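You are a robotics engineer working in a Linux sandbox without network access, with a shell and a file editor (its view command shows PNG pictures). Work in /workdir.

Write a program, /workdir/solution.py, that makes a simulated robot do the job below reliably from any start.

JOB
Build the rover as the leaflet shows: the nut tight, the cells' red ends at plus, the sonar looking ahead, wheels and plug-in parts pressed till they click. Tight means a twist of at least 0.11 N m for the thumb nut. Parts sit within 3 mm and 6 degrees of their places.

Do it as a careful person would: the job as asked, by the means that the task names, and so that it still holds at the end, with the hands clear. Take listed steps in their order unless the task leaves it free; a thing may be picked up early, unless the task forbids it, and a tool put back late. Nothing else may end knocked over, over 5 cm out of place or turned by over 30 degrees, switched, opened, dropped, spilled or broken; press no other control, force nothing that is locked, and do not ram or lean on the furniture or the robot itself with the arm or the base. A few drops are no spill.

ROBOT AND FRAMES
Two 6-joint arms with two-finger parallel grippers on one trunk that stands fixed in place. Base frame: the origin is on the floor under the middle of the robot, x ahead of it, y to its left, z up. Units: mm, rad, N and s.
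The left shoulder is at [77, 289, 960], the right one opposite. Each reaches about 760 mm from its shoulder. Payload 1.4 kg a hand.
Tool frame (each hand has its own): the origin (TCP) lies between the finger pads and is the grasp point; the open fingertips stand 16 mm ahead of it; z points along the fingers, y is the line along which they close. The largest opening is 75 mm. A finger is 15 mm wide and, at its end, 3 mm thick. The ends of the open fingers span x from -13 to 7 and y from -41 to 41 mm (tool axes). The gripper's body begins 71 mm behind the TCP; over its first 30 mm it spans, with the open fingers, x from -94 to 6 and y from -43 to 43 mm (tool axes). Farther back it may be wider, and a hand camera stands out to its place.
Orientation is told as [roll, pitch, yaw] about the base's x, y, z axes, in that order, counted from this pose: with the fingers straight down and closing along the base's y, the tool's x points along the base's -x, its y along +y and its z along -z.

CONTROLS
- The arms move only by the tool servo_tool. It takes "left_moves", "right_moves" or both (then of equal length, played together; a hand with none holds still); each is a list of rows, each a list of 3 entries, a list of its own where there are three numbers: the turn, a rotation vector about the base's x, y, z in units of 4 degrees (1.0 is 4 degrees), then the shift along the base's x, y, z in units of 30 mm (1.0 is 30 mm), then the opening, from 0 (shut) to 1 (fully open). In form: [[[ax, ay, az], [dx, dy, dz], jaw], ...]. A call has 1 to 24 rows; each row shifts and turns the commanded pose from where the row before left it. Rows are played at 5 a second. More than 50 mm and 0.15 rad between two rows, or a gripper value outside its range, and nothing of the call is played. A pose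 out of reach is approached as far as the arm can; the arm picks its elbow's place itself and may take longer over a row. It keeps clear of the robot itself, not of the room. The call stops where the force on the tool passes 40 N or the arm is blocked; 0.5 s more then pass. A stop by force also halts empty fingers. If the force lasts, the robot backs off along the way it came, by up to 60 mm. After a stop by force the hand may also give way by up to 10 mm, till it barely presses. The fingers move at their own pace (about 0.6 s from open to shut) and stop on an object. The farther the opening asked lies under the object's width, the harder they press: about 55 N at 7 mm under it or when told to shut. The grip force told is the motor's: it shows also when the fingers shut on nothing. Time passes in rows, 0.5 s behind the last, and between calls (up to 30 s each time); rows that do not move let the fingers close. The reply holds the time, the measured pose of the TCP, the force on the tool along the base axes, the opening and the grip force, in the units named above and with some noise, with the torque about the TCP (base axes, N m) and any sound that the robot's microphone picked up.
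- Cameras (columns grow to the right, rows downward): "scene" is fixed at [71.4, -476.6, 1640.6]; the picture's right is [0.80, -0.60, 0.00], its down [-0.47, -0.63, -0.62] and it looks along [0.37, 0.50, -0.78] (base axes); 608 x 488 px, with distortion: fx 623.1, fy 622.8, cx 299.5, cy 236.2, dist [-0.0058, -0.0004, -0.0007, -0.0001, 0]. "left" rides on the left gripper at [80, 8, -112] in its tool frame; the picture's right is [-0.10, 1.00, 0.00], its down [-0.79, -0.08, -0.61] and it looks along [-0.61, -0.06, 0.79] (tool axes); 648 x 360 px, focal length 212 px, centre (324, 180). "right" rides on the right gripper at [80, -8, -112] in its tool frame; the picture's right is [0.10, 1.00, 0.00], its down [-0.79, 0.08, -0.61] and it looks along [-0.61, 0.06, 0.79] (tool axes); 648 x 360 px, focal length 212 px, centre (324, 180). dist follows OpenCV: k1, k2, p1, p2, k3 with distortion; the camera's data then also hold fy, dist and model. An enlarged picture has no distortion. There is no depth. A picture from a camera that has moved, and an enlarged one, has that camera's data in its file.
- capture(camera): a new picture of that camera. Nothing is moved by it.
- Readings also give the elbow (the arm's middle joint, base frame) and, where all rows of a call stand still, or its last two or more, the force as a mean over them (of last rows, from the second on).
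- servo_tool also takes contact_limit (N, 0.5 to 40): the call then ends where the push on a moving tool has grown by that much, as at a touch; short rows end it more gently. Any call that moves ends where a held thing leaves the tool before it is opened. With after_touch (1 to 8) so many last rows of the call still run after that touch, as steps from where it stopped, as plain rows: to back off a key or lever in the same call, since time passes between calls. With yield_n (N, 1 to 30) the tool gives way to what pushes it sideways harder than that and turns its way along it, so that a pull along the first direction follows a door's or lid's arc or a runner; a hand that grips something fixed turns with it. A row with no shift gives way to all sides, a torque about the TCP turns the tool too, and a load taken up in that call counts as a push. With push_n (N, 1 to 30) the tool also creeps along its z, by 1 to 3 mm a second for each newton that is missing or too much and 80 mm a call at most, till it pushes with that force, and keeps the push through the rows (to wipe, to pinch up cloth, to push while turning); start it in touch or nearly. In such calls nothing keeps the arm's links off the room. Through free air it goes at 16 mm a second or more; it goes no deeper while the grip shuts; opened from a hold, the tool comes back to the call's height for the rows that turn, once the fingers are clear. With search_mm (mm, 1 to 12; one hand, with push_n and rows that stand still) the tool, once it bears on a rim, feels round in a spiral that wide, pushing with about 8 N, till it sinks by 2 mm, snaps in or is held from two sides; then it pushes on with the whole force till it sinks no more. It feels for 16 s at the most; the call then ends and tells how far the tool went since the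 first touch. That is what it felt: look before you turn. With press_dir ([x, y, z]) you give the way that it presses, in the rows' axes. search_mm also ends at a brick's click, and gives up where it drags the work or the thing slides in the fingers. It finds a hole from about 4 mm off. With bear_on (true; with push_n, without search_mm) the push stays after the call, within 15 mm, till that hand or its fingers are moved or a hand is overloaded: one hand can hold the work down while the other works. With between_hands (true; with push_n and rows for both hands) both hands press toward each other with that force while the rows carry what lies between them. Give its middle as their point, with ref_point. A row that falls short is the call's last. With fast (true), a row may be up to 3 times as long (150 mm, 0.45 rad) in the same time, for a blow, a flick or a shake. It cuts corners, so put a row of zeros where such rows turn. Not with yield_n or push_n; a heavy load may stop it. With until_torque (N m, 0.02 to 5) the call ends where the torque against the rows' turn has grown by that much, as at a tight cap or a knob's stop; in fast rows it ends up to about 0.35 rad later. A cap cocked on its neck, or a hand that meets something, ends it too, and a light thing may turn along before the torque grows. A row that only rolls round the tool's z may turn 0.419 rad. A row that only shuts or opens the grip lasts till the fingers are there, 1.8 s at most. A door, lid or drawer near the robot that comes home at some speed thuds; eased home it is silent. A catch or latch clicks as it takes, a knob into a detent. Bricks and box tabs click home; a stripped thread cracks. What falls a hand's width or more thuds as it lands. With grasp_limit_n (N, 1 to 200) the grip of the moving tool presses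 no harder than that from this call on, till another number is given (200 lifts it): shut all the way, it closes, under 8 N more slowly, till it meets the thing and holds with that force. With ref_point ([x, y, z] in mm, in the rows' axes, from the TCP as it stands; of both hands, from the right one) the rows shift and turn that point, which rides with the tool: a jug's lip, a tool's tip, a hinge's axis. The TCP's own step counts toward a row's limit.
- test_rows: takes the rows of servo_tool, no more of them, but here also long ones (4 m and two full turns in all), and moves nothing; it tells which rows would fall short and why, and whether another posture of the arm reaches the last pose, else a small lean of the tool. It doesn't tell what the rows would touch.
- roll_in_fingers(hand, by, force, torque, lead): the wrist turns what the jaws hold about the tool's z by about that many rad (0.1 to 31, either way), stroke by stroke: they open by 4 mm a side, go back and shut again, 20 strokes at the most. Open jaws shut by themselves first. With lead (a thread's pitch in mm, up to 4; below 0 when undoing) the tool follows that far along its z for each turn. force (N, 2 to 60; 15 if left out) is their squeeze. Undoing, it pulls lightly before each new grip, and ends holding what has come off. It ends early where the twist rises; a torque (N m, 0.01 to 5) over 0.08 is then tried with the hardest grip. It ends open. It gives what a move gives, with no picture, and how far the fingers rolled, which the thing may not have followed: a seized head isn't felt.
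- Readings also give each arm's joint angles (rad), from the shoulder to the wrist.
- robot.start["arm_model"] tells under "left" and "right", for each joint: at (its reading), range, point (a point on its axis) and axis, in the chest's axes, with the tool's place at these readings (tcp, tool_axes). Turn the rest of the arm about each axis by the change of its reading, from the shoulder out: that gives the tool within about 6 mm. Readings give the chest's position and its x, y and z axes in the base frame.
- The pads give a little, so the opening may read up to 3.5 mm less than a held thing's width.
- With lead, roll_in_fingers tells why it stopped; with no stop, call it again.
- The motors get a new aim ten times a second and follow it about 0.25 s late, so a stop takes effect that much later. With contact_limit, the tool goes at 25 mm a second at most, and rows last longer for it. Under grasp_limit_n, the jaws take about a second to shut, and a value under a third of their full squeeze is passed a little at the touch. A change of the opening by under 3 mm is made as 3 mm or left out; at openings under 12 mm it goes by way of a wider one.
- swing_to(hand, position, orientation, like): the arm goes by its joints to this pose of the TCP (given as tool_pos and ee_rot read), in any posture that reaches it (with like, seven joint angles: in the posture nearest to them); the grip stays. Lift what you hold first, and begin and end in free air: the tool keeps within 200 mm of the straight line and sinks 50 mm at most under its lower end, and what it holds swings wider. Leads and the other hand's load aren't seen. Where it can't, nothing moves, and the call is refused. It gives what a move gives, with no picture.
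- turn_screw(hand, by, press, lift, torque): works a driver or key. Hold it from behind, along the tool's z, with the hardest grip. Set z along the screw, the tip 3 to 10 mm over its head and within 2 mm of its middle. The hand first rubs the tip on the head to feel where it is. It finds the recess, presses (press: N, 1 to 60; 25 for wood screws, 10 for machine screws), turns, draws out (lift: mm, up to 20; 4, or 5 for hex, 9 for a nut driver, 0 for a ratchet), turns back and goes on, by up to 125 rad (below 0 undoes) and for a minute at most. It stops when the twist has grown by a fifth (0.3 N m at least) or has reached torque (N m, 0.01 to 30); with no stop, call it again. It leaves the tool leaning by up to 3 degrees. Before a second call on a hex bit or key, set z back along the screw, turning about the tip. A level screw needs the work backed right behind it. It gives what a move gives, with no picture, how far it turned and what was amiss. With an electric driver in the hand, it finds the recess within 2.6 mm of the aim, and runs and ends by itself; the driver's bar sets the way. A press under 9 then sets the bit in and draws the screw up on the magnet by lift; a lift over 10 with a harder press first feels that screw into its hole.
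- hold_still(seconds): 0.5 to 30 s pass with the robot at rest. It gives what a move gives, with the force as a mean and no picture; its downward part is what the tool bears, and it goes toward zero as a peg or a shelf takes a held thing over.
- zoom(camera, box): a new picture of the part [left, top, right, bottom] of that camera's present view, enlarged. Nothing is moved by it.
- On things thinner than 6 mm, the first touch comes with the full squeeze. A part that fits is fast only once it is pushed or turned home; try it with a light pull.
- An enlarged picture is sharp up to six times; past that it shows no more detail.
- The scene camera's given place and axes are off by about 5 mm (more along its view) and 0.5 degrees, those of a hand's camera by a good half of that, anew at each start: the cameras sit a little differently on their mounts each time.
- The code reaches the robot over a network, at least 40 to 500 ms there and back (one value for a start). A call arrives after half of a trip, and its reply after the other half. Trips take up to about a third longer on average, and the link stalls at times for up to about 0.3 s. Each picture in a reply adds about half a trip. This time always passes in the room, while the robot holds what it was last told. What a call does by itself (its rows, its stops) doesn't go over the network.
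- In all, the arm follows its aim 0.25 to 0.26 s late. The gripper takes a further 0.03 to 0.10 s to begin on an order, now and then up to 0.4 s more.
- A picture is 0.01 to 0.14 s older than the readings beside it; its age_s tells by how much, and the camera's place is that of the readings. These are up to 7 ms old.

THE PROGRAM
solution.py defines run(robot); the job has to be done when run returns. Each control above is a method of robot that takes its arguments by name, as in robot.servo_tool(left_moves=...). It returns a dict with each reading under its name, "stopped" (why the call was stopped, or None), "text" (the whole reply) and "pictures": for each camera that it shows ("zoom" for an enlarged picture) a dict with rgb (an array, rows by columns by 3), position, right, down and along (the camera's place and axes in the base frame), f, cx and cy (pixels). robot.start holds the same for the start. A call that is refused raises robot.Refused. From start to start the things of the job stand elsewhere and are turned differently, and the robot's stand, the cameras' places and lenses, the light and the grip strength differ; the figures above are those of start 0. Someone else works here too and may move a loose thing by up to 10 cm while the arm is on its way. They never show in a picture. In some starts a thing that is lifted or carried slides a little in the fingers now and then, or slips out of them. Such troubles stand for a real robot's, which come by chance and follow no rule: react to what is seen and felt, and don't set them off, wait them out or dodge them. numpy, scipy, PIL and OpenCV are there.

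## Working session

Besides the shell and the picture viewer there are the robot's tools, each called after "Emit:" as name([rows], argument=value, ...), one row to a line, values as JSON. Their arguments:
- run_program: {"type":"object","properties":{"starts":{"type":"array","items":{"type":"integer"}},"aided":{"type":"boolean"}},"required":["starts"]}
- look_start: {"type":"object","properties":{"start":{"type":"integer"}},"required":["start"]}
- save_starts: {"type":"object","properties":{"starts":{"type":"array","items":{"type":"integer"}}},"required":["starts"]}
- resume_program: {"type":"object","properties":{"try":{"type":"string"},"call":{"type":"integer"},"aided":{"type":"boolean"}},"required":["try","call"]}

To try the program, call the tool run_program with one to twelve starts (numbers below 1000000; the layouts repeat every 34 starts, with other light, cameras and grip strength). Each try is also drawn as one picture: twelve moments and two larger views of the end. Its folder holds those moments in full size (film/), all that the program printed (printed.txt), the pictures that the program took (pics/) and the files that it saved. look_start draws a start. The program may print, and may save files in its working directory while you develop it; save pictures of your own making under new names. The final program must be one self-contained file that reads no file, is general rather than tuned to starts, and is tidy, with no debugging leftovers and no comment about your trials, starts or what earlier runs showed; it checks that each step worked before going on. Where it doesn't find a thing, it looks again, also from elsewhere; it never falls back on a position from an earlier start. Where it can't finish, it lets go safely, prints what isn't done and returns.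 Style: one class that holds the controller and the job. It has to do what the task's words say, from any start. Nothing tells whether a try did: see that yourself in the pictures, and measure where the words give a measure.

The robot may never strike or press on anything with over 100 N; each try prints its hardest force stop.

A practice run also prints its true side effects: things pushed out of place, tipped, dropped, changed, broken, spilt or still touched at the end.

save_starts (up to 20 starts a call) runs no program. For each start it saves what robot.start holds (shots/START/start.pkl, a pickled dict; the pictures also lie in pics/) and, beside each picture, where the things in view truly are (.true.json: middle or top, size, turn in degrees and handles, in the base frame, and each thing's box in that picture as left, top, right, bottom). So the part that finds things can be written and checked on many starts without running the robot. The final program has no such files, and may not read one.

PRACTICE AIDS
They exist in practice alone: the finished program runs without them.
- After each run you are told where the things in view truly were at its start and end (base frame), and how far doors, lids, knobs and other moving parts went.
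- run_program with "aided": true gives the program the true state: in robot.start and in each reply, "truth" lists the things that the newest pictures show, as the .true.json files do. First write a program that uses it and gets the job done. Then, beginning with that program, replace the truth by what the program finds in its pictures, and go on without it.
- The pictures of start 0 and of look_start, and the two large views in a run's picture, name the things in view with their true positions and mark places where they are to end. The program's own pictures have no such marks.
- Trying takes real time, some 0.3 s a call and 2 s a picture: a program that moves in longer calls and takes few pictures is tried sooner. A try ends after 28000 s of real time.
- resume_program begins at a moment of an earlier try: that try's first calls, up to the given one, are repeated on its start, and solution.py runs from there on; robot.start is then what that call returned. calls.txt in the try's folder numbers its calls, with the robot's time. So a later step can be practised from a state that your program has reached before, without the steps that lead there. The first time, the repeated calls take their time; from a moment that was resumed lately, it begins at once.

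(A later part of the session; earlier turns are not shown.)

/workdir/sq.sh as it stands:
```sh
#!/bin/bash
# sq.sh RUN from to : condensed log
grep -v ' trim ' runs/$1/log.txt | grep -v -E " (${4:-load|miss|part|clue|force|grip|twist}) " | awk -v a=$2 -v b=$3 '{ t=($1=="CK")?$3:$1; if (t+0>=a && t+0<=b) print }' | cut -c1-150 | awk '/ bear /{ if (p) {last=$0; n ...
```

```bash
cd /workdir; cat src/h_station.py src/k_job.py
```

```text
    # ------------------------------------------------------------ the chassis's place

    def on_wheels(self):
        return sum(part.kind is WHEEL and part.fast for part in self.parts) == 2

    def stiff_parts(self):
        return [part for part in self.parts if part.stiff and part.seat is not None and not part.fast]

    def half_width(self):
        return 68 if self.on_wheels() or self.stiff_parts() else 56

    def awkwardness(self, poses):
        """How ill each pose of the chassis suits the work that is left.

        Both arms have to press the wheels, and one all the rest. An arm pushes the harder the nearer to its shoulder.
        """
        roots = np.array([arm.root[:2] for arm in self.arms])
        stiff = [part.seat[:, 3] for part in self.stiff_parts()]
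        marks = np.einsum("nij,pj->pni", poses[:, :2], [(0, AXLE, 0, 1), (0, PEG, 0, 1), (0, FRONT, 0, 1), *stiff])
        spans, aside = marks[:, :, None] - roots, np.abs(marks[0, :, 1])
        axle, peg, front, *seats = np.linalg.norm(spans, axis=-1)
        excess = [peg.min(axis=1) - 485, front.min(axis=1) - 420, 255 - marks[1:3, :, 0].min(axis=0)]
        if self.on_wheels():
            excess += [3 * (seat.min(axis=1) - 355) for seat in seats]
        else:
            lever = np.abs(np.einsum("nai,ni->na", spans[0], poses[:, :2, 1])).max(axis=1)
            excess += [2 * (axle.min(axis=1) - 448), axle.max(axis=1) - 630, lever - 390,
                       4 * bool(stiff) * (lever - 350), 80 - aside, aside - 180, 12 * (poses[:, 0, 0] / 0.3) ** 2]
        return np.maximum(0, excess).sum(axis=0) / 12

    def passable(self, places):
        """Whether all the places are bare table, or lie where the chassis stands."""
        covered = overlap(carry(inverse(self.chassis), places)[:, None, :2], (70, 140))
        return (covered | self.bare[cells_of(places)]).all()

    def plan_station(self):
        """The poses through which the chassis is slid to a good place, and the loose parts that are in its way."""
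        loose, rolls = [part for part in self.parts if part.seat is None], self.on_wheels()
        outlines = np.array([carry(part.pose, block(part.kind.size)) for part in loose]).reshape(-1, 8, 3)
        late = np.array([part.kind not in (MOTOR, CLAMP, NUT) and not rolls for part in loose], bool)
        headings = range(0, 360, 15) if rolls else [way + off for way in (-90, 90) for off in range(-20, 21, 10)]
        goals = np.array([self.chassis] + [frame((x, y, self.chassis[2, 3]), axes)
                                           for axes in (turn(Z, a) for a in headings)
                                           for x in range(300, 490, 10) for y in range(-300, 301, 10)])
        deck, hubs = (np.array(list(itertools.product(np.linspace(-x, x, 13), np.linspace(*y, 25), [0])))
                      for x, y in ((58, (-130, 130)), (92, (AXLE - 30, AXLE + 30))))
        turns = np.arccos(np.clip(goals[:, :3, 0] @ self.chassis[:3, 0], -1, 1))
        counts = (np.linalg.norm((goals - self.chassis)[:, :3, 3], axis=1) / 8 + 14 * turns).astype(int) + 1
        costs, best = self.awkwardness(goals) + (np.arange(len(goals)) > 0) + counts / 25, (np.inf, [self.chassis], [])
        for k in np.argsort(costs):
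            if costs[k] > best[0]:
                break
            on_table = self.bare[cells_of(carry(goals[k], np.vstack([deck, hubs])))].all()
            if not on_table or (turns[k] > 2 and not self.stiff_parts()):
                continue
            way = gap(self.chassis, goals[k])
            path = [nudged(self.chassis, way * share) for share in np.linspace(0, 1, counts[k] + 1)[1:]]
            local = np.array([carry(inverse(pose), outlines)[..., :2] for pose in path])
            swept = overlap(local, (self.half_width() + 4, 132)).any(axis=0) | overlap(local[-1], (66, 136))
            by_hubs = overlap(local[-1] - (0, AXLE), (125, 36)) & late | overlap(local[-1] - (0, AXLE), (75, 14))
            in_way = swept * (k > 0) | by_hubs
            cost = costs[k] + 0.7 * in_way.sum()
            if cost < best[0] and self.passable(np.vstack([carry(pose, 0.9 * deck) for pose in path])):
                best = cost, path, list(itertools.compress(loose, in_way))
        return best[1:]

    def keep_clear(self, path):
        """Reserve the table that the chassis sweeps, and that which the hands need beside the wheels."""
        zone = np.zeros(MAP_SHAPE, np.float32)
        for pose in path:
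            stamp(zone, SimpleNamespace(bodies=[block((2 * self.half_width(), 256, 2))]), pose)
        stamp(zone, SimpleNamespace(bodies=[block((330, 70, 2), (0, AXLE, 0))]), path[-1])
        self.kept_clear = zone > 0

    def plan_drag(self, path):
        """The arm, and its tool's pose on the chassis, that holds a pair of cell clips through most of the poses."""
        obstacles, options = self.obstacles(), []
        for arm, x, y, tilt, spin in itertools.product(self.arms, (-24, 24), CELL_ROWS, range(-20, 21, 10), (0, 180)):
            hold = frame((x, y, DECK + 3), turn(Y, tilt) @ turn(Z, spin) @ DOWN) @ frame(-TIP)
            rooms = np.minimum.accumulate(self.feasible(arm, np.array(path) @ hold)[1])
            cost = self.costs(arm, shifted(self.chassis @ hold, 10 * Z)[None], 33, obstacles)[0] + (tilt / 20) ** 2
            cost += 20 * np.mean(rooms < 0.1) + 4 * np.mean(np.maximum(0, 0.4 - rooms))
            options.append((cost, arm, hold, rooms))
        cost, arm, hold, rooms = min(options, key=lambda option: option[0])
        if not cost < 20:
            raise Setback("the chassis is out of reach")
        return arm, hold, np.array(path)[rooms >= 0.1]

    def drag(self, path):
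        arm, hold, path = self.plan_drag(path)
        arm.opening = 35.0
        self.travel(arm, solve(arm, shifted(self.chassis @ hold, 45 * Z))[0], 3)
        for height in (20, 0):
            self.sight_chassis(arm, carry(self.chassis, hold[:3, 3]), 5, 2)
            self.settle(arm, shifted(self.chassis @ hold, height * Z))
        self.grip(arm, 0)
        if abs(self.width(arm) - 23.5) > 3:
            self.let_go(arm, 35)
            raise Setback("the fingers missed the chassis")
        hold = inverse(self.chassis) @ self.tool(arm)
        self.follow(arm, solve(arm, path @ hold)[0], 3)
        self.relax(arm)
        moved = self.tool(arm) @ inverse(hold)
        self.expect_chassis(moved[:2, 3], np.degrees(np.arctan2(moved[1, 0], moved[0, 0])))
        self.let_go(arm, 35)
        self.sight_chassis(arm, self.chassis[:3, 3], 8, 4)

    def station(self):
        """Slide the chassis to where the arms work well on it, first putting aside the parts that are in the way."""
        path, in_way = self.plan_station() if self.tries < 4 else ([self.chassis], [])
        self.keep_clear(path)
        self.tell("station", path[-1][:2, 3], np.degrees(np.arctan2(path[-1][1, 0], path[-1][0, 0])), [part.kind.name for part in in_way])
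        for part in in_way:
            if move := self.plan(part, []):
                self.take(part, move)
                self.put_down(part, move)
        if np.greater(apart(self.chassis, path[-1]), 1).any():
            self.drag(path)
            if np.greater(apart(self.chassis, path[-1]), (12, 6)).any():
                raise Setback("the chassis is not yet in its place")
        self.keep_clear([self.chassis])
        self.bearable = self.awkwardness(self.chassis[None])[0] + 2.5

    # ------------------------------------------------------------ the job

    def tell_ends(self, part):
        """Find the top of the sonar by how high its eyes sit, and that of another plug-in box by its label."""
        axes, twin = part.pose[:3, :3], frame(axes=turn(Y, 180))
        arm = self.look_from(part.pose[:3, 3], 140, 400, lambda ways: np.minimum(np.abs(ways @ axes[:, 2]), 0.8)
                             - (part.kind is SONAR) * 0.6 * ways @ axes[:, 1])
        pic = self.photo(arm, part.pose[:3, 3], 70)
        if not self.see_part(pic, part, 4, 8):
            part.pose = part.pose @ twin
            if not self.see_part(pic, part, 4, 8):
                self.lose(part, "is not where it was")
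        local = inverse(pic.pose) @ part.pose
        if part.kind is not SONAR:
            end, steps = np.sign(inverse(local)[2, 3]), np.linspace(-4, 4, 17)
            face = carry(local, [[(x, y, end * part.kind.size[2] / 2) for x in steps] for y in steps])
            dark, bright = np.percentile(colours_at(pic.rgb, pixels(pic, face)).min(axis=-1), (15, 92))
            marks, part.ends_told = (end * (bright - 1.5 * dark - 10), 0), True
        else:
            marks = [fit(pic, SONAR.shape, pose, self.scenery(pic, part), None, spread(0.5, 1), (1.0, 0.7)).metal
                     for pose in (local, local @ twin)]
            part.ends_told = abs(axes[2, 2]) > 0.7
        self.tell("ends", part, pic, marks)
        if marks[1] > marks[0]:
            part.pose = part.pose @ twin

    def mount_part(self, part):
        """Bring a part to a free seat of its kind, by way of as many new grips as it needs."""
        seats = self.free_seats(part.kind)
        if part.kind is WHEEL:
            seats = [seat @ frame(axes=turn(X, degrees)) for seat in seats for degrees in (0, -15, 15)]
        for _ in range(9):
            if part.kind in (CONTROLLER, RADIO, SENSOR, SONAR) and not part.ends_told:
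                self.tell_ends(part)
            if not (move := self.plan(part, seats)):
                if part.floor != 0:
                    self.lose(part, "cannot be taken as it was seen to lie")
                return self.draw_near(part)
            self.tell("plan", part, move)
            self.take(part, move)
            if move.seating:
                return self.seat(part, move)
            self.put_down(part, move)
        raise Setback(f"the {part.kind.name} cannot be brought to its seat")

    def search(self):
        """Look for the missing parts from many places, beginning where the last one was lost."""
        middle = self.chassis[:3, 3]
        near = middle if self.lost_at is None else np.r_[self.lost_at[:2], self.table()]
        places = [np.array([x, y, self.table()]) for x in (340, 480, 620) for y in range(-450, 451, 180)]
        for place in [near, middle] * 2 + sorted(places, key=lambda place: np.linalg.norm(place - near)):
            if place is near:
                self.gather_seated(near)
            if not self.missing():
                break
            slant = Z + 0.5 * unit(self.random.normal(size=3))
            arm = self.look_from(place, 240, 520, lambda ways: ways @ slant)
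            self.scan(arm, self.lost_at is not None)
            if self.missing() and self.lost_at is not None and np.linalg.norm(place - middle) < 130:
                self.gather_strays(arm)
        self.chart()
        if self.missing():
            self.lost_at = near
            raise Setback(f"a {self.missing()[0].name} is nowhere to be seen")

    def recover(self):
        """After a setback: get the hands free and clear, and see where the chassis is."""
        self.relax(*self.arms)
        for arm in self.arms:
            if arm.load and (arm.load.seat is not None or self.width(arm) < arm.load.width - 4):
                if arm.load.seat is None:
                    self.check_load(arm)
                self.let_go(arm, arm.load.width + 8)
            elif self.tool(arm)[2, 3] < self.table() + 70:
                if not arm.load and self.width(arm) > arm.opening + 5:
                    self.grip(arm, self.width(arm) + 9)
                try:
                    self.lift(arm, 45)
                except Cramped:
                    self.free(arm)
        for arm in self.arms:
            if arm.load:
                self.set_aside(arm)
        try:
            self.sight_chassis(self.look_down(self.chassis[:3, 3]), self.chassis[:3, 3], 8, 3, 220)
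        except Setback:
            self.find_chassis()

    def get_ready(self):
        """Find the chassis, learn how each arm errs, and survey the table."""
        for arm in self.arms:
            self.swing(arm, self.motors(arm))
        self.find_chassis()
        for arm in self.arms:
            self.overlook(arm, 420, self.chassis[1, 3] + np.sign(arm.root[1]) * 200)
            if not (self.learn_mount(arm) and self.calibrate(arm)):
                raise Setback(f"the {arm.side} camera does not show the chassis well")
        self.survey()
        self.ready = True

    def next_step(self):
        """What is to be done next in the leaflet's order, as words and a call; None once the rover is built."""
        if not self.ready:
            return "find the parts", self.get_ready
        if self.missing():
            return f"find the {self.missing()[0].name}", self.search
        if self.awkwardness(self.chassis[None])[0] > self.bearable:
            return "bring the chassis within reach", self.station
        for kind in LEAFLET_ORDER:
            parts = [part for part in self.parts if part.kind is kind]
            proud = [part for part in parts if part.seat is not None and not part.fast]
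            loose = [part for part in parts if part.seat is None]
            if proud and kind not in (NUT, WHEEL):
                return f"press the {kind.name} home", functools.partial(self.press_home, proud[0])
            if loose:
                nearest = min(loose, key=lambda part: part.pose[0, 3])
                return f"mount the {kind.name}", functools.partial(self.mount_part, nearest)
            if proud and kind is NUT:
                return "tighten the thumb nut", functools.partial(self.tighten, proud[0])
            if proud:
                return "press the wheels home", functools.partial(self.squeeze_wheels, parts)
        return None

    def build(self):
        """Work through the leaflet. A step that fails is tried anew; if it fails again, the chassis is put right."""
        setbacks, patience, shaken = collections.Counter(), 36, False
        while step := self.next_step():
            words, call = step
            self.heard, self.tries = "", setbacks[words]
            held_fast = [part for part in self.parts if part.fast and part.kind.push]
            if self.tries > 6 or not patience:
                break
            try:
                if shaken and self.ready:
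                    self.recover()
                else:
                    self.tell("step", words)
                    call()
                    del setbacks[words]
                shaken = False
            except (Setback, self.robot.Refused, ValueError) as setback:
                print(f"Setback ({words}): {setback}.")
                self.tell("setback", setback)
                setbacks[words], patience, shaken = self.tries + 1, patience - 1, True
                if self.tries % 2:
                    self.bearable = -1.0
                for part in self.parts:
                    part.has_clicked |= part.seat is not None and self.clicked()
            for part in held_fast if "pop" in self.heard else ():
                part.fast = False
        self.retire()
        print(f"Not done: {step[0]}, and what follows that in the leaflet." if step else "The rover is built.")

    def retire(self):
        """Let go of what is held, and draw both arms back."""
        for arm in self.arms:
            for action in (self.set_aside,) * bool(arm.load) + (lambda arm: self.route(arm, arm.home, 2),):
                with contextlib.suppress(Setback, self.robot.Refused, ValueError):
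                    action(arm)
```

```bash
cd /workdir; grep -n "setback" runs/077_start129/log.txt | cut -c1-170; grep -n "setback" runs/077_start130/log.txt runs/077_start134/log.txt | cut -c1-200; tail -2 runs/077_start129/calls.txt | cut -c1-100
```

```text
345:1311.5 setback stopped in row 7 (right hand): the held thing left the tool; the commanded pose is now the measured one
347:1313.6 setback the cell slipped out of the fingers
357:1329.5 setback the cell cannot be taken as it was seen to lie
396:1449.3 setback the cell has been moved
408:1490.9 setback stopped in row 13 (left hand): the held thing left the tool; the commanded pose is now the measured one
410:1493.0 setback the cell slipped out of the fingers
656:2102.4 setback stopped in row 24 (right hand): the held thing left the tool; the commanded pose is now the measured one
658:2104.4 setback the sonar slipped out of the fingers
667:2125.9 setback the sonar is not where it was
678:2178.3 setback stopped in row 1 (right hand): the force on the tool passed its limit at 40 N (the readings are from after the stop); the commanded pose is now the mea
runs/077_start130/log.txt:3:  58.9 setback the arm did not get where it was sent
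runs/077_start130/log.txt:476:1553.7 setback the tail lamp has been moved
runs/077_start134/log.txt:34: 172.3 setback the tail lamp has been moved
runs/077_start134/log.txt:39: 188.9 setback the tail lamp has been moved
runs/077_start134/log.txt:44: 205.7 setback the tail lamp is not where it was
1318 2325.7 s swing_to
1319 2329.7 s servo_tool
```

```bash
cd /workdir; cat src/i_handle.py
```

```text
    # ------------------------------------------------------------ taking and putting

    def see_part(self, pic, part, mm, degrees):
        """Look for a part that lies within so many mm and degrees of where it was last seen, or failing that nearby."""
        flat, others = part.floor is not None, self.scenery(pic, part)

        def sought(floor, mm, degrees):
            guess = laid_flat(part.kind, part.pose, self.table() + floor) if flat else part.pose
            seen = self.match(pic, part.kind.shape, guess, others, (mm, mm, 0.8 if flat else 3),
                              (0.5, 0.5, degrees) if flat else degrees, seek=2.5 * mm,
                              turns=10 * np.arange(-(degrees // 8), degrees // 8 + 1))
            seen.floor = floor
            return seen

        seen = sought(part.floor, mm, degrees)
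        by_board = flat and grown(self.board.astype(np.uint8), 30)[cells_of(part.pose[:3, 3])]
        for floor in dict.fromkeys([part.floor] + [0.0, BOARD] * bool(by_board)):
            if seen.score < 0.7 and (moved := sought(floor, 12, 24)).score > max(seen.score + 0.12, part.kind.likeness):
                seen = moved
        self.tell("part", part, pic, seen, part.pose)
        if found := seen.score > (0.75 - 0.05 * min(3, self.tries)) * part.kind.likeness:
            part.pose, part.floor = seen.pose, seen.floor
        return found

    def see_load(self, pic):
        """Find how the part sits between the fingers: as it was taken, unless a slide fits clearly better.

        The picture tells little of a shift along the line of sight, so a slide is taken to be mostly downward.
        Edges behind the part can feign a slide; its skin then still looks as it did. It has none before it is lifted.
        """
        part, across = pic.arm.load, pic.tool[:3, 1]
        pose = pic.tool @ part.taken

        def sought(way, mm, degrees):
            side = unit(np.cross(across, way))
            return self.match(pic, part.kind.shape, pose, self.scenery(pic, part), mm, (1, degrees, 1),
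                              np.c_[side, across, np.cross(side, across)], seek=2 * max(mm))

        seen = sought(pose[:3, 3] - pic.pose[:3, 3], (0.8, 0.4, 0.25), 2)
        leeway = ((1.3, 0.4, 4), 10) if part.skin else ((1.3, 0.4, 0.3), 3)
        if seen.mark < 0.8 and (slid := sought(Z, *leeway)).mark > max(seen.mark + 0.12, part.kind.likeness):
            self.tell("slid", round(slid.score, 2), np.round(gap(pose, slid.pose) * (1, 1, 1, 57, 57, 57), 1), part.skin and (round(agreement(pic, pose, *part.skin), 2), round(agreement(pic, slid.pose, *part.skin), 2)))
            if not part.skin or agreement(pic, pose, *part.skin) < agreement(pic, slid.pose, *part.skin):
                seen, part.taken = slid, inverse(pic.tool) @ slid.pose
        self.tell("load", part, pic, seen)
        part.held = inverse(pic.tool) @ seen.pose if seen.score > 0.8 * part.kind.likeness else part.taken

    def eye_load(self, arm):
        self.check_load(arm)
        part = arm.load
        pic = self.photo(arm, carry(self.tool(arm), part.held[:3, 3]), 50 + part.kind.size.max())
        self.see_load(pic)
        local = inverse(pic.pose) @ pic.tool @ part.held
        rays = unit(carry(local, self.random.uniform(-0.42, 0.42, (1500, 3)) * part.kind.size))
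        depth, hidden = (cast([thing], np.zeros(3), rays)[0]
                         for thing in ((part.kind.shape, local), self.scenery(pic)[0]))
        points = (rays.T * depth).T[depth < hidden]
        part.taken = part.held
        part.skin = carry(inverse(local), points), colours_at(pic.rgb, pixels(pic, points[None]))

    def take(self, part, move):
        arm, hold, kind = move.arm, move.hold, part.kind
        part.pose, arm.opening = frame(part.pose[:3, 3], move.start[:3, :3]), min(FULL_OPENING, hold.width + 12)

        def above(mm):
            return shifted(part.pose @ hold.pose, mm * Z)

        self.travel(arm, solve(arm, above(30))[0], 3)
        if not self.see_part(self.photo(arm, part.pose[:3, 3], 90), part, 4, 8):
            self.lose(part, "is not where it was")
        if np.greater(apart(part.pose, move.start), (14, 15)).any():
            raise Setback(f"the {kind.name} has been moved")
        self.settle(arm, above(kind.depth + 4 + (kind.shape.corners @ upward(part.pose)).max()), 2.5, 6)
        self.settle(arm, above(0))
        if self.see_part(self.photo(arm, part.pose[:3, 3], 70), part, 1.5, 2):
            self.settle(arm, above(0))
        held = inverse(self.tool(arm)) @ part.pose
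        across = held[:3, :3] @ hold.pose[:3, 1]
        part.taken = part.held = nudged(held, np.r_[-held[1, 3] * Y, np.cross(across, Y)])
        self.grip(arm, 0, grasp_limit_n=200)
        self.tell("grip", part, hold.width, self.width(arm), gap(inverse(hold.pose), part.held))
        if not -2.4 - min(2, self.tries) < self.width(arm) - hold.width < 1.5:
            self.let_go(arm, hold.width + 12)
            self.lose(part, "was missed by the fingers")
        arm.load, part.width, part.skin = part, self.width(arm), None
        self.eye_load(arm)
        self.lift(arm, 40, 2)
        self.eye_load(arm)

    def let_go(self, arm, opening):
        self.grip(arm, opening)
        arm.load = None
        self.lift(arm, 45)

    def lose(self, part, how):
        self.parts.remove(part)
        self.lost_at = self.pose_of(part)[:3, 3]
        if part.kind is WHEEL:
            self.lost_wheel = self.pose_of(part)
        raise Setback(f"the {part.kind.name} {how}")

    def check_load(self, arm):
        if self.width(arm) < arm.load.width - 4:
            part, arm.load = arm.load, None
            part.pose = self.tool(arm) @ part.held
            self.lose(part, "slipped out of the fingers")

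    def put_down(self, part, move):
        arm = move.arm
        self.travel(arm, solve(arm, shifted(move.goal @ inverse(part.held), 25 * Z))[0], 3)
        self.eye_load(arm)
        goal = move.goal @ inverse(part.held)
        self.settle(arm, shifted(goal, 4 * Z), 3, 3)
        self.glide(arm, shifted(goal, -3 * Z), 2)
        self.push(arm, move.goal[:3, 3], [-Z, -2 * Z])
        self.relax(arm)
        part.pose, part.floor = move.goal, 0.0
        self.let_go(arm, part.width + 11)
        if not self.see_part(self.photo(arm, part.pose[:3, 3], 80), part, 3, 8):
            self.lose(part, "is not where it was put")

    def set_aside(self, arm):
        """Put a load down on the table much as it is held; from a little higher if the fingers reach under it."""
        part = arm.load
        obstacles, pose = self.obstacles(part), self.tool(arm) @ part.held
        poses, spot_costs = resting_poses(part.kind, upward(pose), self.free_spots(part, obstacles))
        for mm in (0, 3, 6, 10):
            goals = frame(mm * Z) @ poses.reshape(-1, 4, 4)
            costs = spot_costs.ravel() + self.costs(arm, goals @ inverse(part.held), part.width + 8, obstacles)
            if np.isfinite(costs.min()):
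                return self.put_down(part, SimpleNamespace(arm=arm, goal=goals[costs.argmin()]))
        raise Setback(f"there is no room to put the {part.kind.name} down")

    def draw_near(self, part):
        """Slide a part that cannot be taken where it lies to a handier place, under the tips of the shut fingers."""
        height = (part.kind.shape.corners @ upward(part.pose)).max() * Z
        arm, tool = self.fingertips_on(part, part.pose[:3, 3] + height, 8)
        self.travel(arm, solve(arm, shifted(tool, 25 * Z))[0], 3)
        if not self.see_part(self.photo(arm, part.pose[:3, 3], 90), part, 4, 8):
            self.lose(part, "is not where it was")
        top = part.pose[:3, 3] + height
        tool = shifted(tool, top - carry(tool, TIP))
        way = self.plan_slide(arm, part, tool)
        self.tell("slide", part.kind.name, arm.side, top.round(), way.round(), tool[:3, 2])
        self.settle(arm, shifted(tool, 4 * Z), 2, 2)
        self.sweep(arm, SHOULDER, 7, -Z)
        commands = np.array(self.commands(arm, self.straight(arm, shifted(self.tool(arm), way), 5)))
        self.send([(arm, commands + self.pushing(arm, self.joints(arm), top, -4 * Z))], 2)
        self.relax(arm)
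        self.lift(arm, 30, 2)
        part.pose = shifted(part.pose, way)
        self.lose(part, "could not be taken where it lay, and has been slid")

    def sight_load(self, arm, seat):
        """By how much the load misses a pose in the chassis's frame."""
        self.check_load(arm)
        self.see_load(self.sight_chassis(arm, carry(self.chassis, seat[:3, 3]), span=110))
        miss = gap(seat, inverse(self.chassis) @ self.tool(arm) @ arm.load.held)
        self.tell("miss", arm.load, miss)
        return miss

    def line_up(self, arm, pose, ways, mm, along, **options):
        """Hold the load at a pose in the chassis's frame, by sight."""
        def measure():
            return np.kron(np.eye(2), self.chassis[:3, :3]) @ self.sight_load(arm, pose)

        return self.trim(arm, measure, arm.load.held[:3, 3], ways, mm, along, **options)

    def approach(self, arm, pose, ways, mm, along):
        self.glide(arm, shifted(self.chassis @ pose @ inverse(arm.load.held), 3 * Z), 6, 1)
        return self.line_up(arm, pose, ways, mm, along)

    def lower_in(self, arm, mouth):
        """Line the load up over the mouth of its seat, let it down by the shoulder alone, and wiggle it in."""
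        point = carry(self.chassis, mouth[:3, 3])
        down = self.arc(arm, SHOULDER, point, -Z)
        if self.approach(arm, shifted(mouth, -4 * down @ self.chassis[:3, :3]), [down], 0.6, 2.2):
            self.sweep(arm, SHOULDER, 9, -Z)
            circle = [2 * turn(Z, degrees)[0] - 3 * Z for degrees in range(0, 600, 60)]
            self.push(arm, point, [-1.5 * Z, -3 * Z, *circle, -4 * Z])

    def stand_wheel(self, arm):
        """Let the wheel stand free on the table, which is at its shaft's level, and take it again just as it stands."""
        wheel, level = arm.load, WHEEL.seats[0][2, 3]
        self.grip(arm, wheel.width + 5)
        self.grip(arm, 0)
        self.check_load(arm)
        pic = self.sight_chassis(arm, carry(self.tool(arm), wheel.held[:3, 3]), span=110)
        guess = pic.tool @ wheel.held
        guess[2, 3] = self.chassis[2, 3] + level
        seen = self.match(pic, WHEEL.shape, guess, self.scenery(pic, wheel), (2, 2, 0.2), 2, seek=6)
        self.tell("stood", round(seen.score, 2), np.round(gap(pic.tool @ wheel.held, seen.pose) * (1, 1, 1, 57, 57, 57), 1))
        if seen.score > WHEEL.likeness:
            wheel.taken = wheel.held = inverse(pic.tool) @ seen.pose

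    def slide_on(self, arm, seat):
        """Stand a wheel on the table before its shaft, line it up by the wrist, and sweep it on by the first joint."""
        inward, axes = way_in(WHEEL, seat), self.chassis[:3, :3]
        mouth, side = shifted(seat, -WHEEL.travel * inward), np.cross(Z, inward)
        point = carry(self.chassis, mouth[:3, 3])
        down, across = self.arc(arm, SHOULDER, point, -Z), self.arc(arm, HEADING, point, axes @ inward)
        start, headway = shifted(mouth, 0.7 * inward + 0.1 * Z - 10 * across @ axes), across @ axes @ inward
        self.sight_load(arm, mouth)
        for aims in ((0, 0, 0.8, -0.8), (0, 0.6, -0.6, 1.3, -1.3)):
            self.approach(arm, shifted(start, -4 * down @ axes), [down, across], 1.2, 2.5)
            self.sweep(arm, SHOULDER, self.sight_load(arm, mouth)[2] + 3, -Z)
            self.stand_wheel(arm)
            for aim in aims:
                self.line_up(arm, shifted(start, aim * side), [across], 0.3, 7, tries=6, wrist_only=True)
                miss = self.sight_load(arm, mouth)[:3]
                for _ in range(3):
                    if miss @ inward < -0.5:
                        self.sweep(arm, HEADING, 4 - miss @ inward / headway, across)
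                    else:
                        wiggle = [1.5 * inward + np.cos(a) * side + (np.sin(a) - 0.4) * Z for a in range(10)]
                        self.push(arm, point, np.array([*wiggle, inward - 0.3 * Z]) @ axes.T)
                    miss = self.sight_load(arm, mouth)[:3]
                    if miss @ inward > 1.4:
                        self.glide(arm, shifted(self.tool(arm), (12.5 - miss @ inward) * axes @ inward), 2)
                        miss = self.sight_load(arm, mouth)[:3]
                    if miss @ inward > 1.4 or (miss @ inward > -1 and abs(miss @ side) > 1.8):
                        break
                self.tell("force", self.force(arm), self.chassis[:2, 3])
                if miss @ inward > WHEEL.bite and np.linalg.norm(np.cross(miss, inward)) < 2.5:
                    return
                self.relax(arm)
                self.sweep(arm, HEADING, 9 + max(0, miss @ inward) / headway, -across)
        raise Setback("the wheel does not go on")

    def enter(self, arm, seat):
        """Bring the load into the mouth of its seat. Where it lands beside that, draw back and aim anew.

        Later aims differ mostly along the line of sight, in which the part's place in the fingers is least sure.
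        """
        kind, drift, level = arm.load.kind, np.zeros(3), X + Y
        mouth = shifted(seat, kind.travel * Z)
        self.sight_load(arm, mouth)
        sight = unit((mouth[:3, 3] - (inverse(self.chassis) @ self.tool(arm) @ self.mount(arm))[:3, 3]) * level)
        for mm in (0, 0, 0.9, -0.9, 1.6, -1.6, 0.5, -0.5):
            self.lower_in(arm, shifted(mouth, mm * sight + drift))
            miss = self.sight_load(arm, mouth)[:3]
            self.tell("force", self.force(arm), self.chassis[:2, 3])
            if self.clicked() or (-miss[2] > kind.bite and np.linalg.norm(miss[:2]) < 2.5):
                return
            drift = (0.5 * drift - 0.3 * np.clip(miss - mm * sight, -2, 2) + self.random.normal(0, 0.25, 3)) * level
            self.relax(arm)
            self.glide(arm, shifted(self.tool(arm), 8 * Z), 4, 0)
        raise Setback(f"the {kind.name} does not go in")

    def push(self, arm, point, forces):
        """Add forces to the push at a point, one for each row."""
        self.send([(arm, self.command(arm) + self.pushing(arm, self.joints(arm), point, np.array(forces)))], 1)

    def bear(self, pushes, start, peak):
        """Raise the force of each push from start to a peak, and ease it off to one that can be kept up; gives that.

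        At the peak the hands sway, so that a part which is jammed against a wall of its seat comes free.
        """
        end = min(peak, *(push.lasting for push in pushes))
        rise = np.linspace(start, peak, int(abs(peak - start) / 4) + 2)[1:]
        fall = np.linspace(peak, end, 4)[1:] if end < peak else []
        forces, sways = np.r_[rise, [peak] * len(SWAYS), fall], np.pad(SWAYS, ((len(rise), len(fall)), (0, 0)))
        leads = [np.clip(forces[:, None] * (push.per_newton + sways @ push.sway), -LEADS, LEADS) for push in pushes]
        self.send([(push.arm, push.base + lead) for push, lead in zip(pushes, leads)])
        self.tell("bear", peak, end, [round(np.linalg.norm(self.force(push.arm))) for push in pushes])
        return end

    def bear_till(self, done, pushes, least, most):
        """Push harder step by step till it is done, within what the arms can give; gives the hardest push."""
        force, hardest, most = 4, 0, min(most, *(push.most for push in pushes))
        with contextlib.suppress(Cramped):
            for peak in (*range(least, most, 4), most, most):
                if not done():
                    force, hardest = self.bear(pushes, force, peak), peak
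        return hardest

    def loaded(self, arm, point, way):
        """What it takes for a hand to push at a point, and to sway.

        Pushing down, it sways sideways and twists. Pushing along the level, it rocks as the other hand's mirror image.
        """
        angles = self.joints(arm)
        most, lasting = self.strength(arm, angles, point, way)
        rocking = np.pad(60 * np.array([np.cross(Z, way), way[1] * Z]), ((0, 1), (3, 0)))
        sways = np.eye(6)[[0, 1, 5]] if way[2] < -0.5 else rocking
        return SimpleNamespace(arm=arm, base=self.motors(arm), per_newton=self.pushing(arm, angles, point, way),
                               most=most, lasting=lasting, sway=sways @ jacobian(arm, angles, point) / STIFFNESS)

    def press(self, arm, point, kind, most):
        """Push a part down at a point; one that clicks, till it does so, with no more than so many newtons."""
        self.push(arm, point, [-2 * Z, -4 * Z])
        if kind.push:
            self.bear_till(self.clicked, [self.loaded(arm, point, -Z)], kind.push // 2, most)

    def relax(self, *arms):
        """Take the push off the hands, leaving them where they are."""
        self.send([(arm, np.linspace(self.command(arm), self.motors(arm), 7)[1:]) for arm in arms], 1)

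    def seat(self, part, move):
        """Put the load in its seat, and press it home unless it is one that takes both hands."""
        arm, kind = move.arm, part.kind
        seat = inverse(move.chassis) @ move.goal
        inward = way_in(kind, seat)
        above = shifted(seat, 14 * Z - (kind.travel + 5) * inward + (kind is WHEEL) * (16 * Z - 4 * inward))
        self.travel(arm, solve(arm, self.chassis @ above @ inverse(part.held))[0], 3)
        (self.slide_on if kind is WHEEL else self.enter)(arm, seat)
        home, part.seat = self.chassis @ seat, min(kind.seats, key=lambda listed: apart(listed, seat)[0])
        if kind not in (NUT, WHEEL):
            self.glide(arm, shifted(home @ inverse(part.held), -2 * Z), 3, 1)
            self.press(arm, home[:3, 3], kind, min(34, 2 * kind.push))
        self.relax(arm)
        self.let_go(arm, part.width + 8)
        self.loosen_chassis(1, 0.5)
        part.fast = part.has_clicked = self.clicked() and kind.push > 0
        if not part.fast:
            self.inspect(part, self.sight_chassis(arm, home[:3, 3]))
            part.fast = kind in (MOTOR, CLAMP) and part.proud < 1.5

    def see_seated(self, pic, part):
        """Look for a part in its seat, and note how far it stands proud of that."""
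        kind, inward = part.kind, way_in(part.kind, part.seat)
        proud = 0 if part.fast else 4 if kind in (NUT, WHEEL) else 2
        seen = self.match(pic, kind.shape, self.chassis @ shifted(part.seat, -proud * inward), self.scenery(pic, part),
                          0.7 + (proud + 1) * np.abs(inward), 2.5, self.chassis[:3, :3], seek=3 + proud)
        miss = gap(part.seat, inverse(self.chassis) @ seen.pose)
        self.tell("inspect", part, pic, seen, miss)
        part.proud, seen.shown = -miss[:3] @ inward, seen.score > 0.8 * kind.likeness
        aside = np.linalg.norm(np.cross(miss[:3], inward))
        seen.seated = seen.shown and aside < 3.5 and -4 < part.proud < kind.travel - 1.5
        return seen

    def inspect(self, part, pic=None):
        """Make sure that a part is in its seat, looking from up to three sides."""
        for pic in (pic, None, None):
            seen = self.see_seated(pic or self.view_seat(part), part)
            if seen.seated:
                return
        if not seen.shown:
            self.lose(part, "is not in its seat")
        self.unseat(part, seen.pose, "is beside its seat")

    def view_seat(self, part, slant=0.7):
        """A picture of a part's seat from above, slanting to some side."""
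        place, best = self.pose_of(part)[:3, 3], Z + slant * unit(self.random.normal(size=3) * (1, 1, 0))
        return self.sight_chassis(self.look_from(place, 170, 350, lambda ways: ways @ best), place, 5, 2)

    def unseat(self, part, pose, how):
        part.pose, part.floor, part.seat, part.fast, part.has_clicked = pose, None, None, False, False
        raise Setback(f"the {part.kind.name} {how}")

    def tell(self, *args):
        pass
```

```bash
cd /workdir; ./sq.sh 077_start129 2095 2330 none | head -70; ./sq.sh 077_start130 0 80 none | head
```

```text
2100.0 halted stopped in row 24 (right hand): the held thing left the tool; the commanded pose is now the measured one [array([-0.01,  0.14,  0.5 ])]
2102.4 setback stopped in row 24 (right hand): the held thing left the tool; the commanded pose is now the measured one
2102.4 recover
2104.4 setback the sonar slipped out of the fingers
2104.4 recover
CK 1211 2110 find the sonar
2115.0 clue sonar 0.49 [ 358. -251.  750.] [-0.  1.  0.]
CK 1216 2115 bring the chassis within reach
2115.0 station [ 387.07 -125.16] -89.22745171826845 []
CK 1216 2115 mount the sonar
2125.9 part sonar 0.25 650 [-3.3 -2.9  4.5  0.4 -0.2 -0.1]
2125.9 part sonar 0.18 700 [ 1.2  4.9  5.4  0.   0.2 -0.4]
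2125.9 setback the sonar is not where it was
2125.9 recover
CK 1224 2137 find the sonar
2142.0 clue sonar 0.50 [ 359. -251.  754.] [-0.  1.  0.]
CK 1229 2142 mount the sonar
2153.1 part sonar 0.28 700 [-7.4 -1.3  0.7  0.4 -0.3  0.6]
2153.1 ends [-28.2 -21.7]
2153.1 plan sonar right [ 387. -347.] [0. 0.] 28.0
2167.2 part sonar 0.27 549 [ 4.   2.8  0.5 -0.   0.  -0.6]
2171.8 part sonar 0.20 553 [ 2.4  0.4  0.8  0.  -0.   0.1]
2174.3 halted stopped in row 1 (right hand): the force on the tool passed its limit at 40 N (the readings are from after the stop); the commanded pose
2178.3 setback stopped in row 1 (right hand): the force on the tool passed its limit at 40 N (the readings are from after the stop); the commanded pos
2178.3 recover
CK 1247 2184 bring the chassis within reach
2183.8 station [ 386.59 -124.49] -89.24794999078897 []
CK 1247 2184 mount the sonar
2195.6 part sonar 0.45 700 [  3.5 -13.6   1.7  -0.1  -0.   -0.2]
2195.6 ends [-36.3  16.2]
2195.6 plan sonar right [ 349. -267.] [51. 39.] 36.0
2212.5 part sonar 0.52 676 [-3.5 -1.1 -2.2 -0.3  0.5 -0.4]
2221.0 part sonar 0.57 642 [-0.4  1.6  0.4  0.7 -0.6 -0.3]
2224.8 grip 36.0 35.1 [-1.   0.   0.7  0.  -1.3  0. ]
2224.8 load sonar 0.51 641 [-0.1  0.1 -0.   0.4 -0.4 -0. ]
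2228.3 load sonar 0.65 623 [ 0.  -0.   0.   0.1  0.3  0.1]
2237.8 load sonar 0.48 594 [ 0.1  0.   0.1  0.   0.2 -0. ]
2249.5 part sonar 0.47 583 [-1.4 -0.2 -0.2 -0.   0.1  0.1]
2256.8 part sonar 0.57 700 [-0.3 -0.5 -0.6 -0.1 -0.1 -0.3]
2256.8 ends [-33.3 -89.4]
2256.8 plan sonar right SEAT [12. 12.] 36.0
2263.3 part sonar 0.54 700 [-0.3  0.8  0.4  0.1  0.2  0.4]
2273.4 part sonar 0.55 700 [-0.3 -0.5  0.   0.   0.1 -0.1]
2277.0 grip 36.0 35.1 [-0.7  0.   0.4  0.   0.3  0. ]
2277.0 load sonar 0.53 700 [-0.   0.1  0.   0.6  0.2 -0. ]
2280.3 load sonar 0.57 700 [-0.  -0.   0.1  0.  -0.1  0. ]
2287.1 load sonar 0.65 700 [-0.2  0.  -0.   0.2 -0.7  0.2]
2287.1 miss [-1.4 -2.1 18.6  0.2 -0.4 -0.4]
2290.2 load sonar 0.62 700 [-0.   0.   0.   0.1  0.1  0. ]
2290.2 miss [ 1.3 -2.8  1.6 -1.1 -0.2 -0.2]
2293.5 load sonar 0.63 700 [-0.2  0.  -0.1 -0.1 -0.8 -0.1]
2293.5 miss [ 0.1  1.1  0.9  0.3  0.5 -0.2]
2296.7 load sonar 0.64 700 [-0.2  0.  -0.1  0.2 -0.8  0.1]
2296.7 miss [ 0.6  0.2 -0.8  0.1  0.2 -0.4]
2303.5 load sonar 0.68 700 [-0.1  0.  -0.   0.  -0.3  0.1]
2303.5 miss [ 0.1  0.5 -5.  -1.6 -0.1 -0.6]
2303.5 force [-1.8  0.   4.2] [ 387.69 -125.4 ]
2310.5 bear 13 13 [13]
2313.8 bear 17 17 [17]
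2317.1 heard snap
2317.1 bear 21 21 [19]
2317.1 SWAY 21
CK 0 0 find the parts
  56.7 halted the arm did not get where it was sent [array([0.8, 0.8, 0.7])]
  58.9 setback the arm did not get where it was sent
CK 45 59 find the parts
```

```bash
cd /workdir; cat src/j_steps.py
```

```text
    # ------------------------------------------------------------ work for two hands

    def bracing(self, arm, points, obstacles, force):
        """Tool poses for shut fingers to press down with a force at one of the points, with their costs, best first."""
        turns = np.array(list(itertools.product(range(0, 360, 20), (0, 15, 30, 45, 55, 65), range(0, 360, 30))))
        axes = Rotation.from_euler("ZYZ", turns, degrees=True).as_matrix() @ DOWN
        tips = np.array([frame(point, a) for point in points for a in axes])
        costs = self.costs(arm, frame(12 * Z) @ tips @ frame(-TIP), 0, obstacles) + 3 * (1 + tips[:, 2, 2])
        best = np.argsort(costs)[:min(400, np.isfinite(costs).sum())]
        tools = tips[best] @ frame(-TIP)
        most = self.strength(arm, solve(arm, tools)[0], tips[best, :3, 3], -Z)[0]
        costs = costs[best] + np.maximum(0, force - most) / 2 + self.whim(len(best))
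        return tools[np.argsort(costs)], np.sort(costs)

    def fingertips_on(self, part, point, force):
        """The arm, and its tool's pose, that best presses on a point of a part with shut fingers."""
        options = [(arm, *self.bracing(arm, [point], self.obstacles(), force)) for arm in self.arms]
        options = [(costs[0], arm, tools[0]) for arm, tools, costs in options if len(tools)]
        if not options:
            raise Setback(f"there is no room to press on the {part.kind.name}")
        _, arm, tool = min(options, key=lambda option: option[0])
        arm.opening = 5.0
        return arm, tool

    def plan_strokes(self, nut):
        """The arm that turns the nut, its poses on the chassis through a stroke, and the other arm's pose."""
        obstacles, best = self.obstacles(nut), (np.inf, None)
        ring = np.array([nut.seat @ frame((0, 0, -2), turn(Z, -a) @ DOWN) @ frame(-TIP) for a in range(0, 720, 10)])
        spots = carry(self.chassis, [(-20, MIDDLE, DECK), (0, FRONT, DECK + 6)])
        for arm in self.arms:
            other, costs = self.partner(arm), self.costs(arm, self.chassis @ ring, 36, obstacles)
            braces, brace_costs = self.bracing(other, spots, obstacles, 18)
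            angles = solve(arm, self.chassis @ ring)[0]
            rooms = np.array([clearance(other, solve(other, braces)[0], arm, at[None]) for at in angles[:36]] * 2)
            for first, count in itertools.product(range(36), (7, 10, 13, 16)):
                stroke = np.s_[first:first + count]
                room = rooms[stroke].min(axis=0)
                crowding = np.where(room > 25, np.maximum(0, 70 - room) / 15, np.inf)
                total = costs[stroke].max() + brace_costs + crowding + 24 / count
                if len(total) and total.min() < best[0]:
                    best = total.min(), (arm, ring[stroke], braces[total.argmin()])
                    self.facts = arm.side, count, round(total.min(), 1), round(room[total.argmin()])
        if best[1] is None:
            raise Setback("there is no room to turn the nut")
        return best[1]

    def hold_down(self, arm, goal):
        """Press the chassis on the table with shut fingers."""
        arm.opening, point = 0.0, carry(goal, TIP)
        self.travel(arm, solve(arm, shifted(goal, 35 * Z))[0], 2)
        self.settle(arm, shifted(goal, 10 * Z), 3, 5)
        self.glide(arm, shifted(goal, -8 * Z), 4, 1)
        self.push(arm, point, np.linspace(0, -min(15, 0.85 * self.loaded(arm, point, -Z).lasting) * Z, 7))

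    def twist(self, arm):
        """The torque with which a hand turns clockwise, the friction of its wrist included."""
        return self.reading[arm.side + "_moment"][2]

    def nut_is_down(self, arm, nut):
        """Whether the nut may have reached its seat."""
        seen = self.see_seated(self.sight_chassis(arm, self.pose_of(nut)[:3, 3], 5, 2, 110), nut)
        return not seen.seated or nut.proud < 0.3

    def stroke(self, arm, poses, firm):
        """Take the nut at the first of the poses and turn it through the others; gives the highest twist.

        A light grip slips before the thread can come to harm. A firm one goes in small steps, till the nut is tight.
        """
        if np.greater(apart(self.tool(arm), self.chassis @ poses[0]), (9, 15)).any():
            self.lift(arm, 25)
            self.route(arm, solve(arm, shifted(self.chassis @ poses[0], 25 * Z))[0], 2)
        self.settle(arm, self.chassis @ poses[0], 1.5, 1.5)
        self.grip(arm, 0, grasp_limit_n=200 if firm else 10)
        shift = gap(self.chassis @ poses[0], self.tool(arm))[:3] * (1, 1, 0) - 2 * Z
        path, twist = solve(arm, np.array([shifted(self.chassis @ pose, shift) for pose in poses]))[0], 0
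        for done in range(1, len(path)) if firm else [len(path) - 1]:
            self.follow(arm, path[done if firm else 1:done + 1], 1)
            twist = max(twist, self.twist(arm))
            if twist > TIGHT:
                break
        self.tell("twist", firm, done, round(twist, 2), self.width(arm), self.heard)
        self.grip(arm, 38)
        self.swing(arm, self.motors(arm))
        back = np.array([shifted(self.chassis @ pose, 2 * Z) for pose in poses[:done][::-1]])
        self.follow(arm, solve(arm, back)[0], 2)
        return twist

    def tighten(self, nut):
        """Run the nut down and tighten it with one hand, while the other keeps the chassis from turning along."""
        arm, poses, brace = self.plan_strokes(nut)
        other, twist, stiff = self.partner(arm), 0, 0
        self.hold_down(other, brace)
        arm.opening = 38.0
        self.route(arm, solve(arm, shifted(self.chassis @ poses[0], 25 * Z))[0], 2)
        for _ in range(360 // len(poses)):
            firm = self.nut_is_down(arm, nut) or twist > 0.1
            twist = self.stroke(arm, poses, firm)
            stiff += firm and twist > 0.17
            if tight := stiff > 2 or (firm and twist > TIGHT):
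                break
        self.lift(arm, 45)
        self.relax(other)
        self.lift(other, 45)
        self.inspect(nut, self.sight_chassis(arm, self.pose_of(nut)[:3, 3], 5, 2, 110))
        nut.fast = tight and nut.proud < 1
        if not nut.fast:
            raise Setback("the nut is not tight")

    def together(self, paths):
        """Follow a path of true joint angles with each arm at the same time."""
        commands = [np.array(self.commands(arm, path)) for arm, path in zip(self.arms, paths)]
        rows = np.arange(max(map(len, commands)))
        self.send([(arm, angles[np.minimum(rows, len(angles) - 1)]) for arm, angles in zip(self.arms, commands)], 2)

    def plan_squeeze(self, wheels):
        """For each arm, the wheel on its side and the tool's pose in that wheel's frame from which both push hardest.

        The poses that are commanded for a hard push lie far beyond the wheels, where they have to pass each other.
        """
        obstacles, forces, costs, mosts, aims = self.obstacles(*wheels), np.arange(12, 41, 4), [], [], []
        wheels = sorted(wheels, key=lambda wheel: -self.pose_of(wheel)[1, 3])
        poses = np.array([frame(-5 * lean[:, 2], lean @ turn(Y, tilt) @ turn(Z, spin) @ DOWN) @ frame(-TIP)
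                          for lean in (turn(X, a) for a in range(-30, 31, 10))
                          for tilt in range(30, 60, 5) for spin in (0, 180)])
        for arm, wheel in zip(self.arms, wheels):
            pose = self.pose_of(wheel) @ frame(wheel.proud * X)
            angles, hub, way = solve(arm, pose @ poses)[0], pose[:3, 3], -pose[:3, 0]
            most, lasting = self.strength(arm, angles, hub, way)
            costs.append(np.maximum(*(self.costs(arm, pose @ frame(mm * X) @ poses, 54, obstacles) for mm in (0, 22)))
                         - lasting / 20 + self.whim(len(poses)))
            mosts.append(most)
            aims.append(np.stack([at + self.pushing(arm, at, hub, np.outer(forces, way)) for at in angles], axis=1))
        gaps = np.array([[clearance(self.arms[1], rights, self.arms[0], left[None]) for left in lefts]
                         for lefts, rights in zip(*aims)])
        hardest = np.minimum(np.minimum.outer(*mosts), 8 + 4 * np.logical_and.accumulate(gaps > -28).sum(axis=0))
        totals = np.add.outer(*costs) - hardest / 2 + np.maximum(0, -gaps[:-1].min(axis=0)) / 15
        if np.isinf(totals.min()):
            raise Setback("there is no room to press the wheels")
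        best = np.unravel_index(totals.argmin(), totals.shape)
        self.facts = hardest[best], [most[k] for most, k in zip(mosts, best)], gaps[(slice(None), *best)].round()
        return list(zip(self.arms, wheels, poses[list(best)]))

    def see_wheels(self, wheels):
        self.loosen_chassis(3, 2)
        for wheel in wheels:
            wheel.fast = False
            self.inspect(wheel, self.view_seat(wheel, 0))

    def grip_wheels(self, grips):
        """Bring the hands to the wheels from outside, and shut them; gives whether each has got hold of one."""
        def beside(wheel, hold, mm, up=0):
            return shifted(self.pose_of(wheel) @ frame((wheel.proud + mm) * X) @ hold, up * Z)

        self.route(self.arms[1], self.arms[1].home, 0)
        for arm, wheel, hold in grips:
            arm.opening = 58.0
            self.route(arm, solve(arm, beside(wheel, hold, 26, 40))[0], 3)
            self.settle(arm, beside(wheel, hold, 22), 2, 2)
            self.see_chassis(self.photo(arm, self.pose_of(wheel)[:3, 3], 170), 4, 1)
            self.glide(arm, beside(wheel, hold, 0, 1), 5)
            self.settle(arm, beside(wheel, hold, 0), 1.5, 2)
        for arm in self.arms:
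            arm.opening = 0.0
        self.send([(arm, []) for arm in self.arms], 6, grasp_limit_n=200)
        self.tell("gripped", [self.width(arm) for arm in self.arms])
        return all(abs(self.width(arm) - 42) < 2.5 for arm in self.arms)

    def wheel_pushes(self, grips):
        return [self.loaded(arm, self.pose_of(wheel)[:3, 3], -self.pose_of(wheel)[:3, 0]) for arm, wheel, _ in grips]

    def pull_wheels(self, grips):
        """Pull lightly on both wheels; gives by how many mm one has come off, which is 0 where both hold."""
        before = apart(*(self.tool(arm) for arm in self.arms))[0]
        for newtons in (10, 14, 17):
            self.bear(self.wheel_pushes(grips), 0, -newtons)
            self.relax(*self.arms)
            self.tell("pulled", round(apart(*(self.tool(arm) for arm in self.arms))[0] - before, 1))
            if (parted := apart(*(self.tool(arm) for arm in self.arms))[0] - before) > 12:
                return parted
        return 0

    def squeeze_wheels(self, wheels):
        """Take a wheel in each hand and press till both have clicked, each hand holding against the other.

        A wheel does not click the wrong way round. So one that has withstood a hard press, and then comes off silently
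        under a light pull, is taken to face the other way.
        """
        self.see_wheels(wheels)
        grips, fast, parted = self.plan_squeeze(wheels), False, 0
        clicked_before = any(wheel.has_clicked for wheel in wheels)
        outward = [self.pose_of(wheel)[:3, 0] for _, wheel, _ in grips]

        def clicks():
            return clicked_before + self.heard.count("snap") - self.heard.count("pop")

        if self.grip_wheels(grips):
            hardest = self.bear_till(lambda: clicks() > 1, self.wheel_pushes(grips), WHEEL.push // 2, 41)
            for _ in range(2):
                self.relax(*self.arms)
            fast, in_doubt = clicks() > 1, self.tries > 1 or not all(wheel.ends_told for wheel in wheels)
            if not fast and in_doubt and hardest > 33 - 2 * self.tries:
                fast = not (parted := self.pull_wheels(grips))
            for wheel in wheels:
                wheel.has_clicked, wheel.stiff = fast or clicks() > 0, wheel.stiff or (self.tries > 0 and hardest < 37)
        for arm in self.arms:
            arm.opening = 58.0
        self.send([(arm, []) for arm in self.arms], 4)
        self.together([self.straight(arm, shifted(self.tool(arm), 25 * way + 10 * Z), 6)
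                       for arm, way in zip(self.arms, outward)])
        for arm in self.arms:
            self.lift(arm, 50)
        if parted:
            self.recover()
            wheel = min(wheels, key=lambda wheel: self.see_seated(self.view_seat(wheel, 0), wheel).score)
            facing = np.eye(3) if "pop" in self.heard else HALF_TURN
            self.unseat(wheel, self.pose_of(wheel) @ frame(parted * X, facing), "has come off")
        if not fast:
            raise Setback("a wheel is not pressed home")
        self.see_wheels(wheels)
        for wheel in wheels:
            wheel.fast = True

    def press_home(self, part):
        """Press a part that stands proud of its seat with the fingertips."""
        self.inspect(part)
        top = self.pose_of(part)[:3, 3] + part.kind.size[2] / 2 * Z
        arm, tool = self.fingertips_on(part, top, 41 if part.stiff else 1.35 * part.kind.push)
        tool = inverse(self.chassis) @ tool
        self.travel(arm, solve(arm, shifted(self.chassis @ tool, 30 * Z))[0], 3)
        self.sight_chassis(arm, top)
        self.settle(arm, shifted(self.chassis @ tool, (4 + max(0, part.proud)) * Z), 1, 2)
        self.sweep(arm, SHOULDER, 9, -Z)
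        self.press(arm, top, part.kind, 41 if part.stiff else min(38, 2 * part.kind.push))
        self.relax(arm)
        self.lift(arm, 45)
        if not self.clicked():
            self.inspect(part, self.sight_chassis(arm, top))
            if part.kind.push and not part.has_clicked and not part.stiff:
                part.stiff, self.bearable = True, -1.0
                raise Setback(f"the {part.kind.name} needs a harder push")
            if part.proud > 1.5 or (part.kind.push and not part.has_clicked):
                part.ends_told = False
                self.unseat(part, shifted(self.pose_of(part), 2 * Z), "does not go home")
        part.fast = part.has_clicked = True
```

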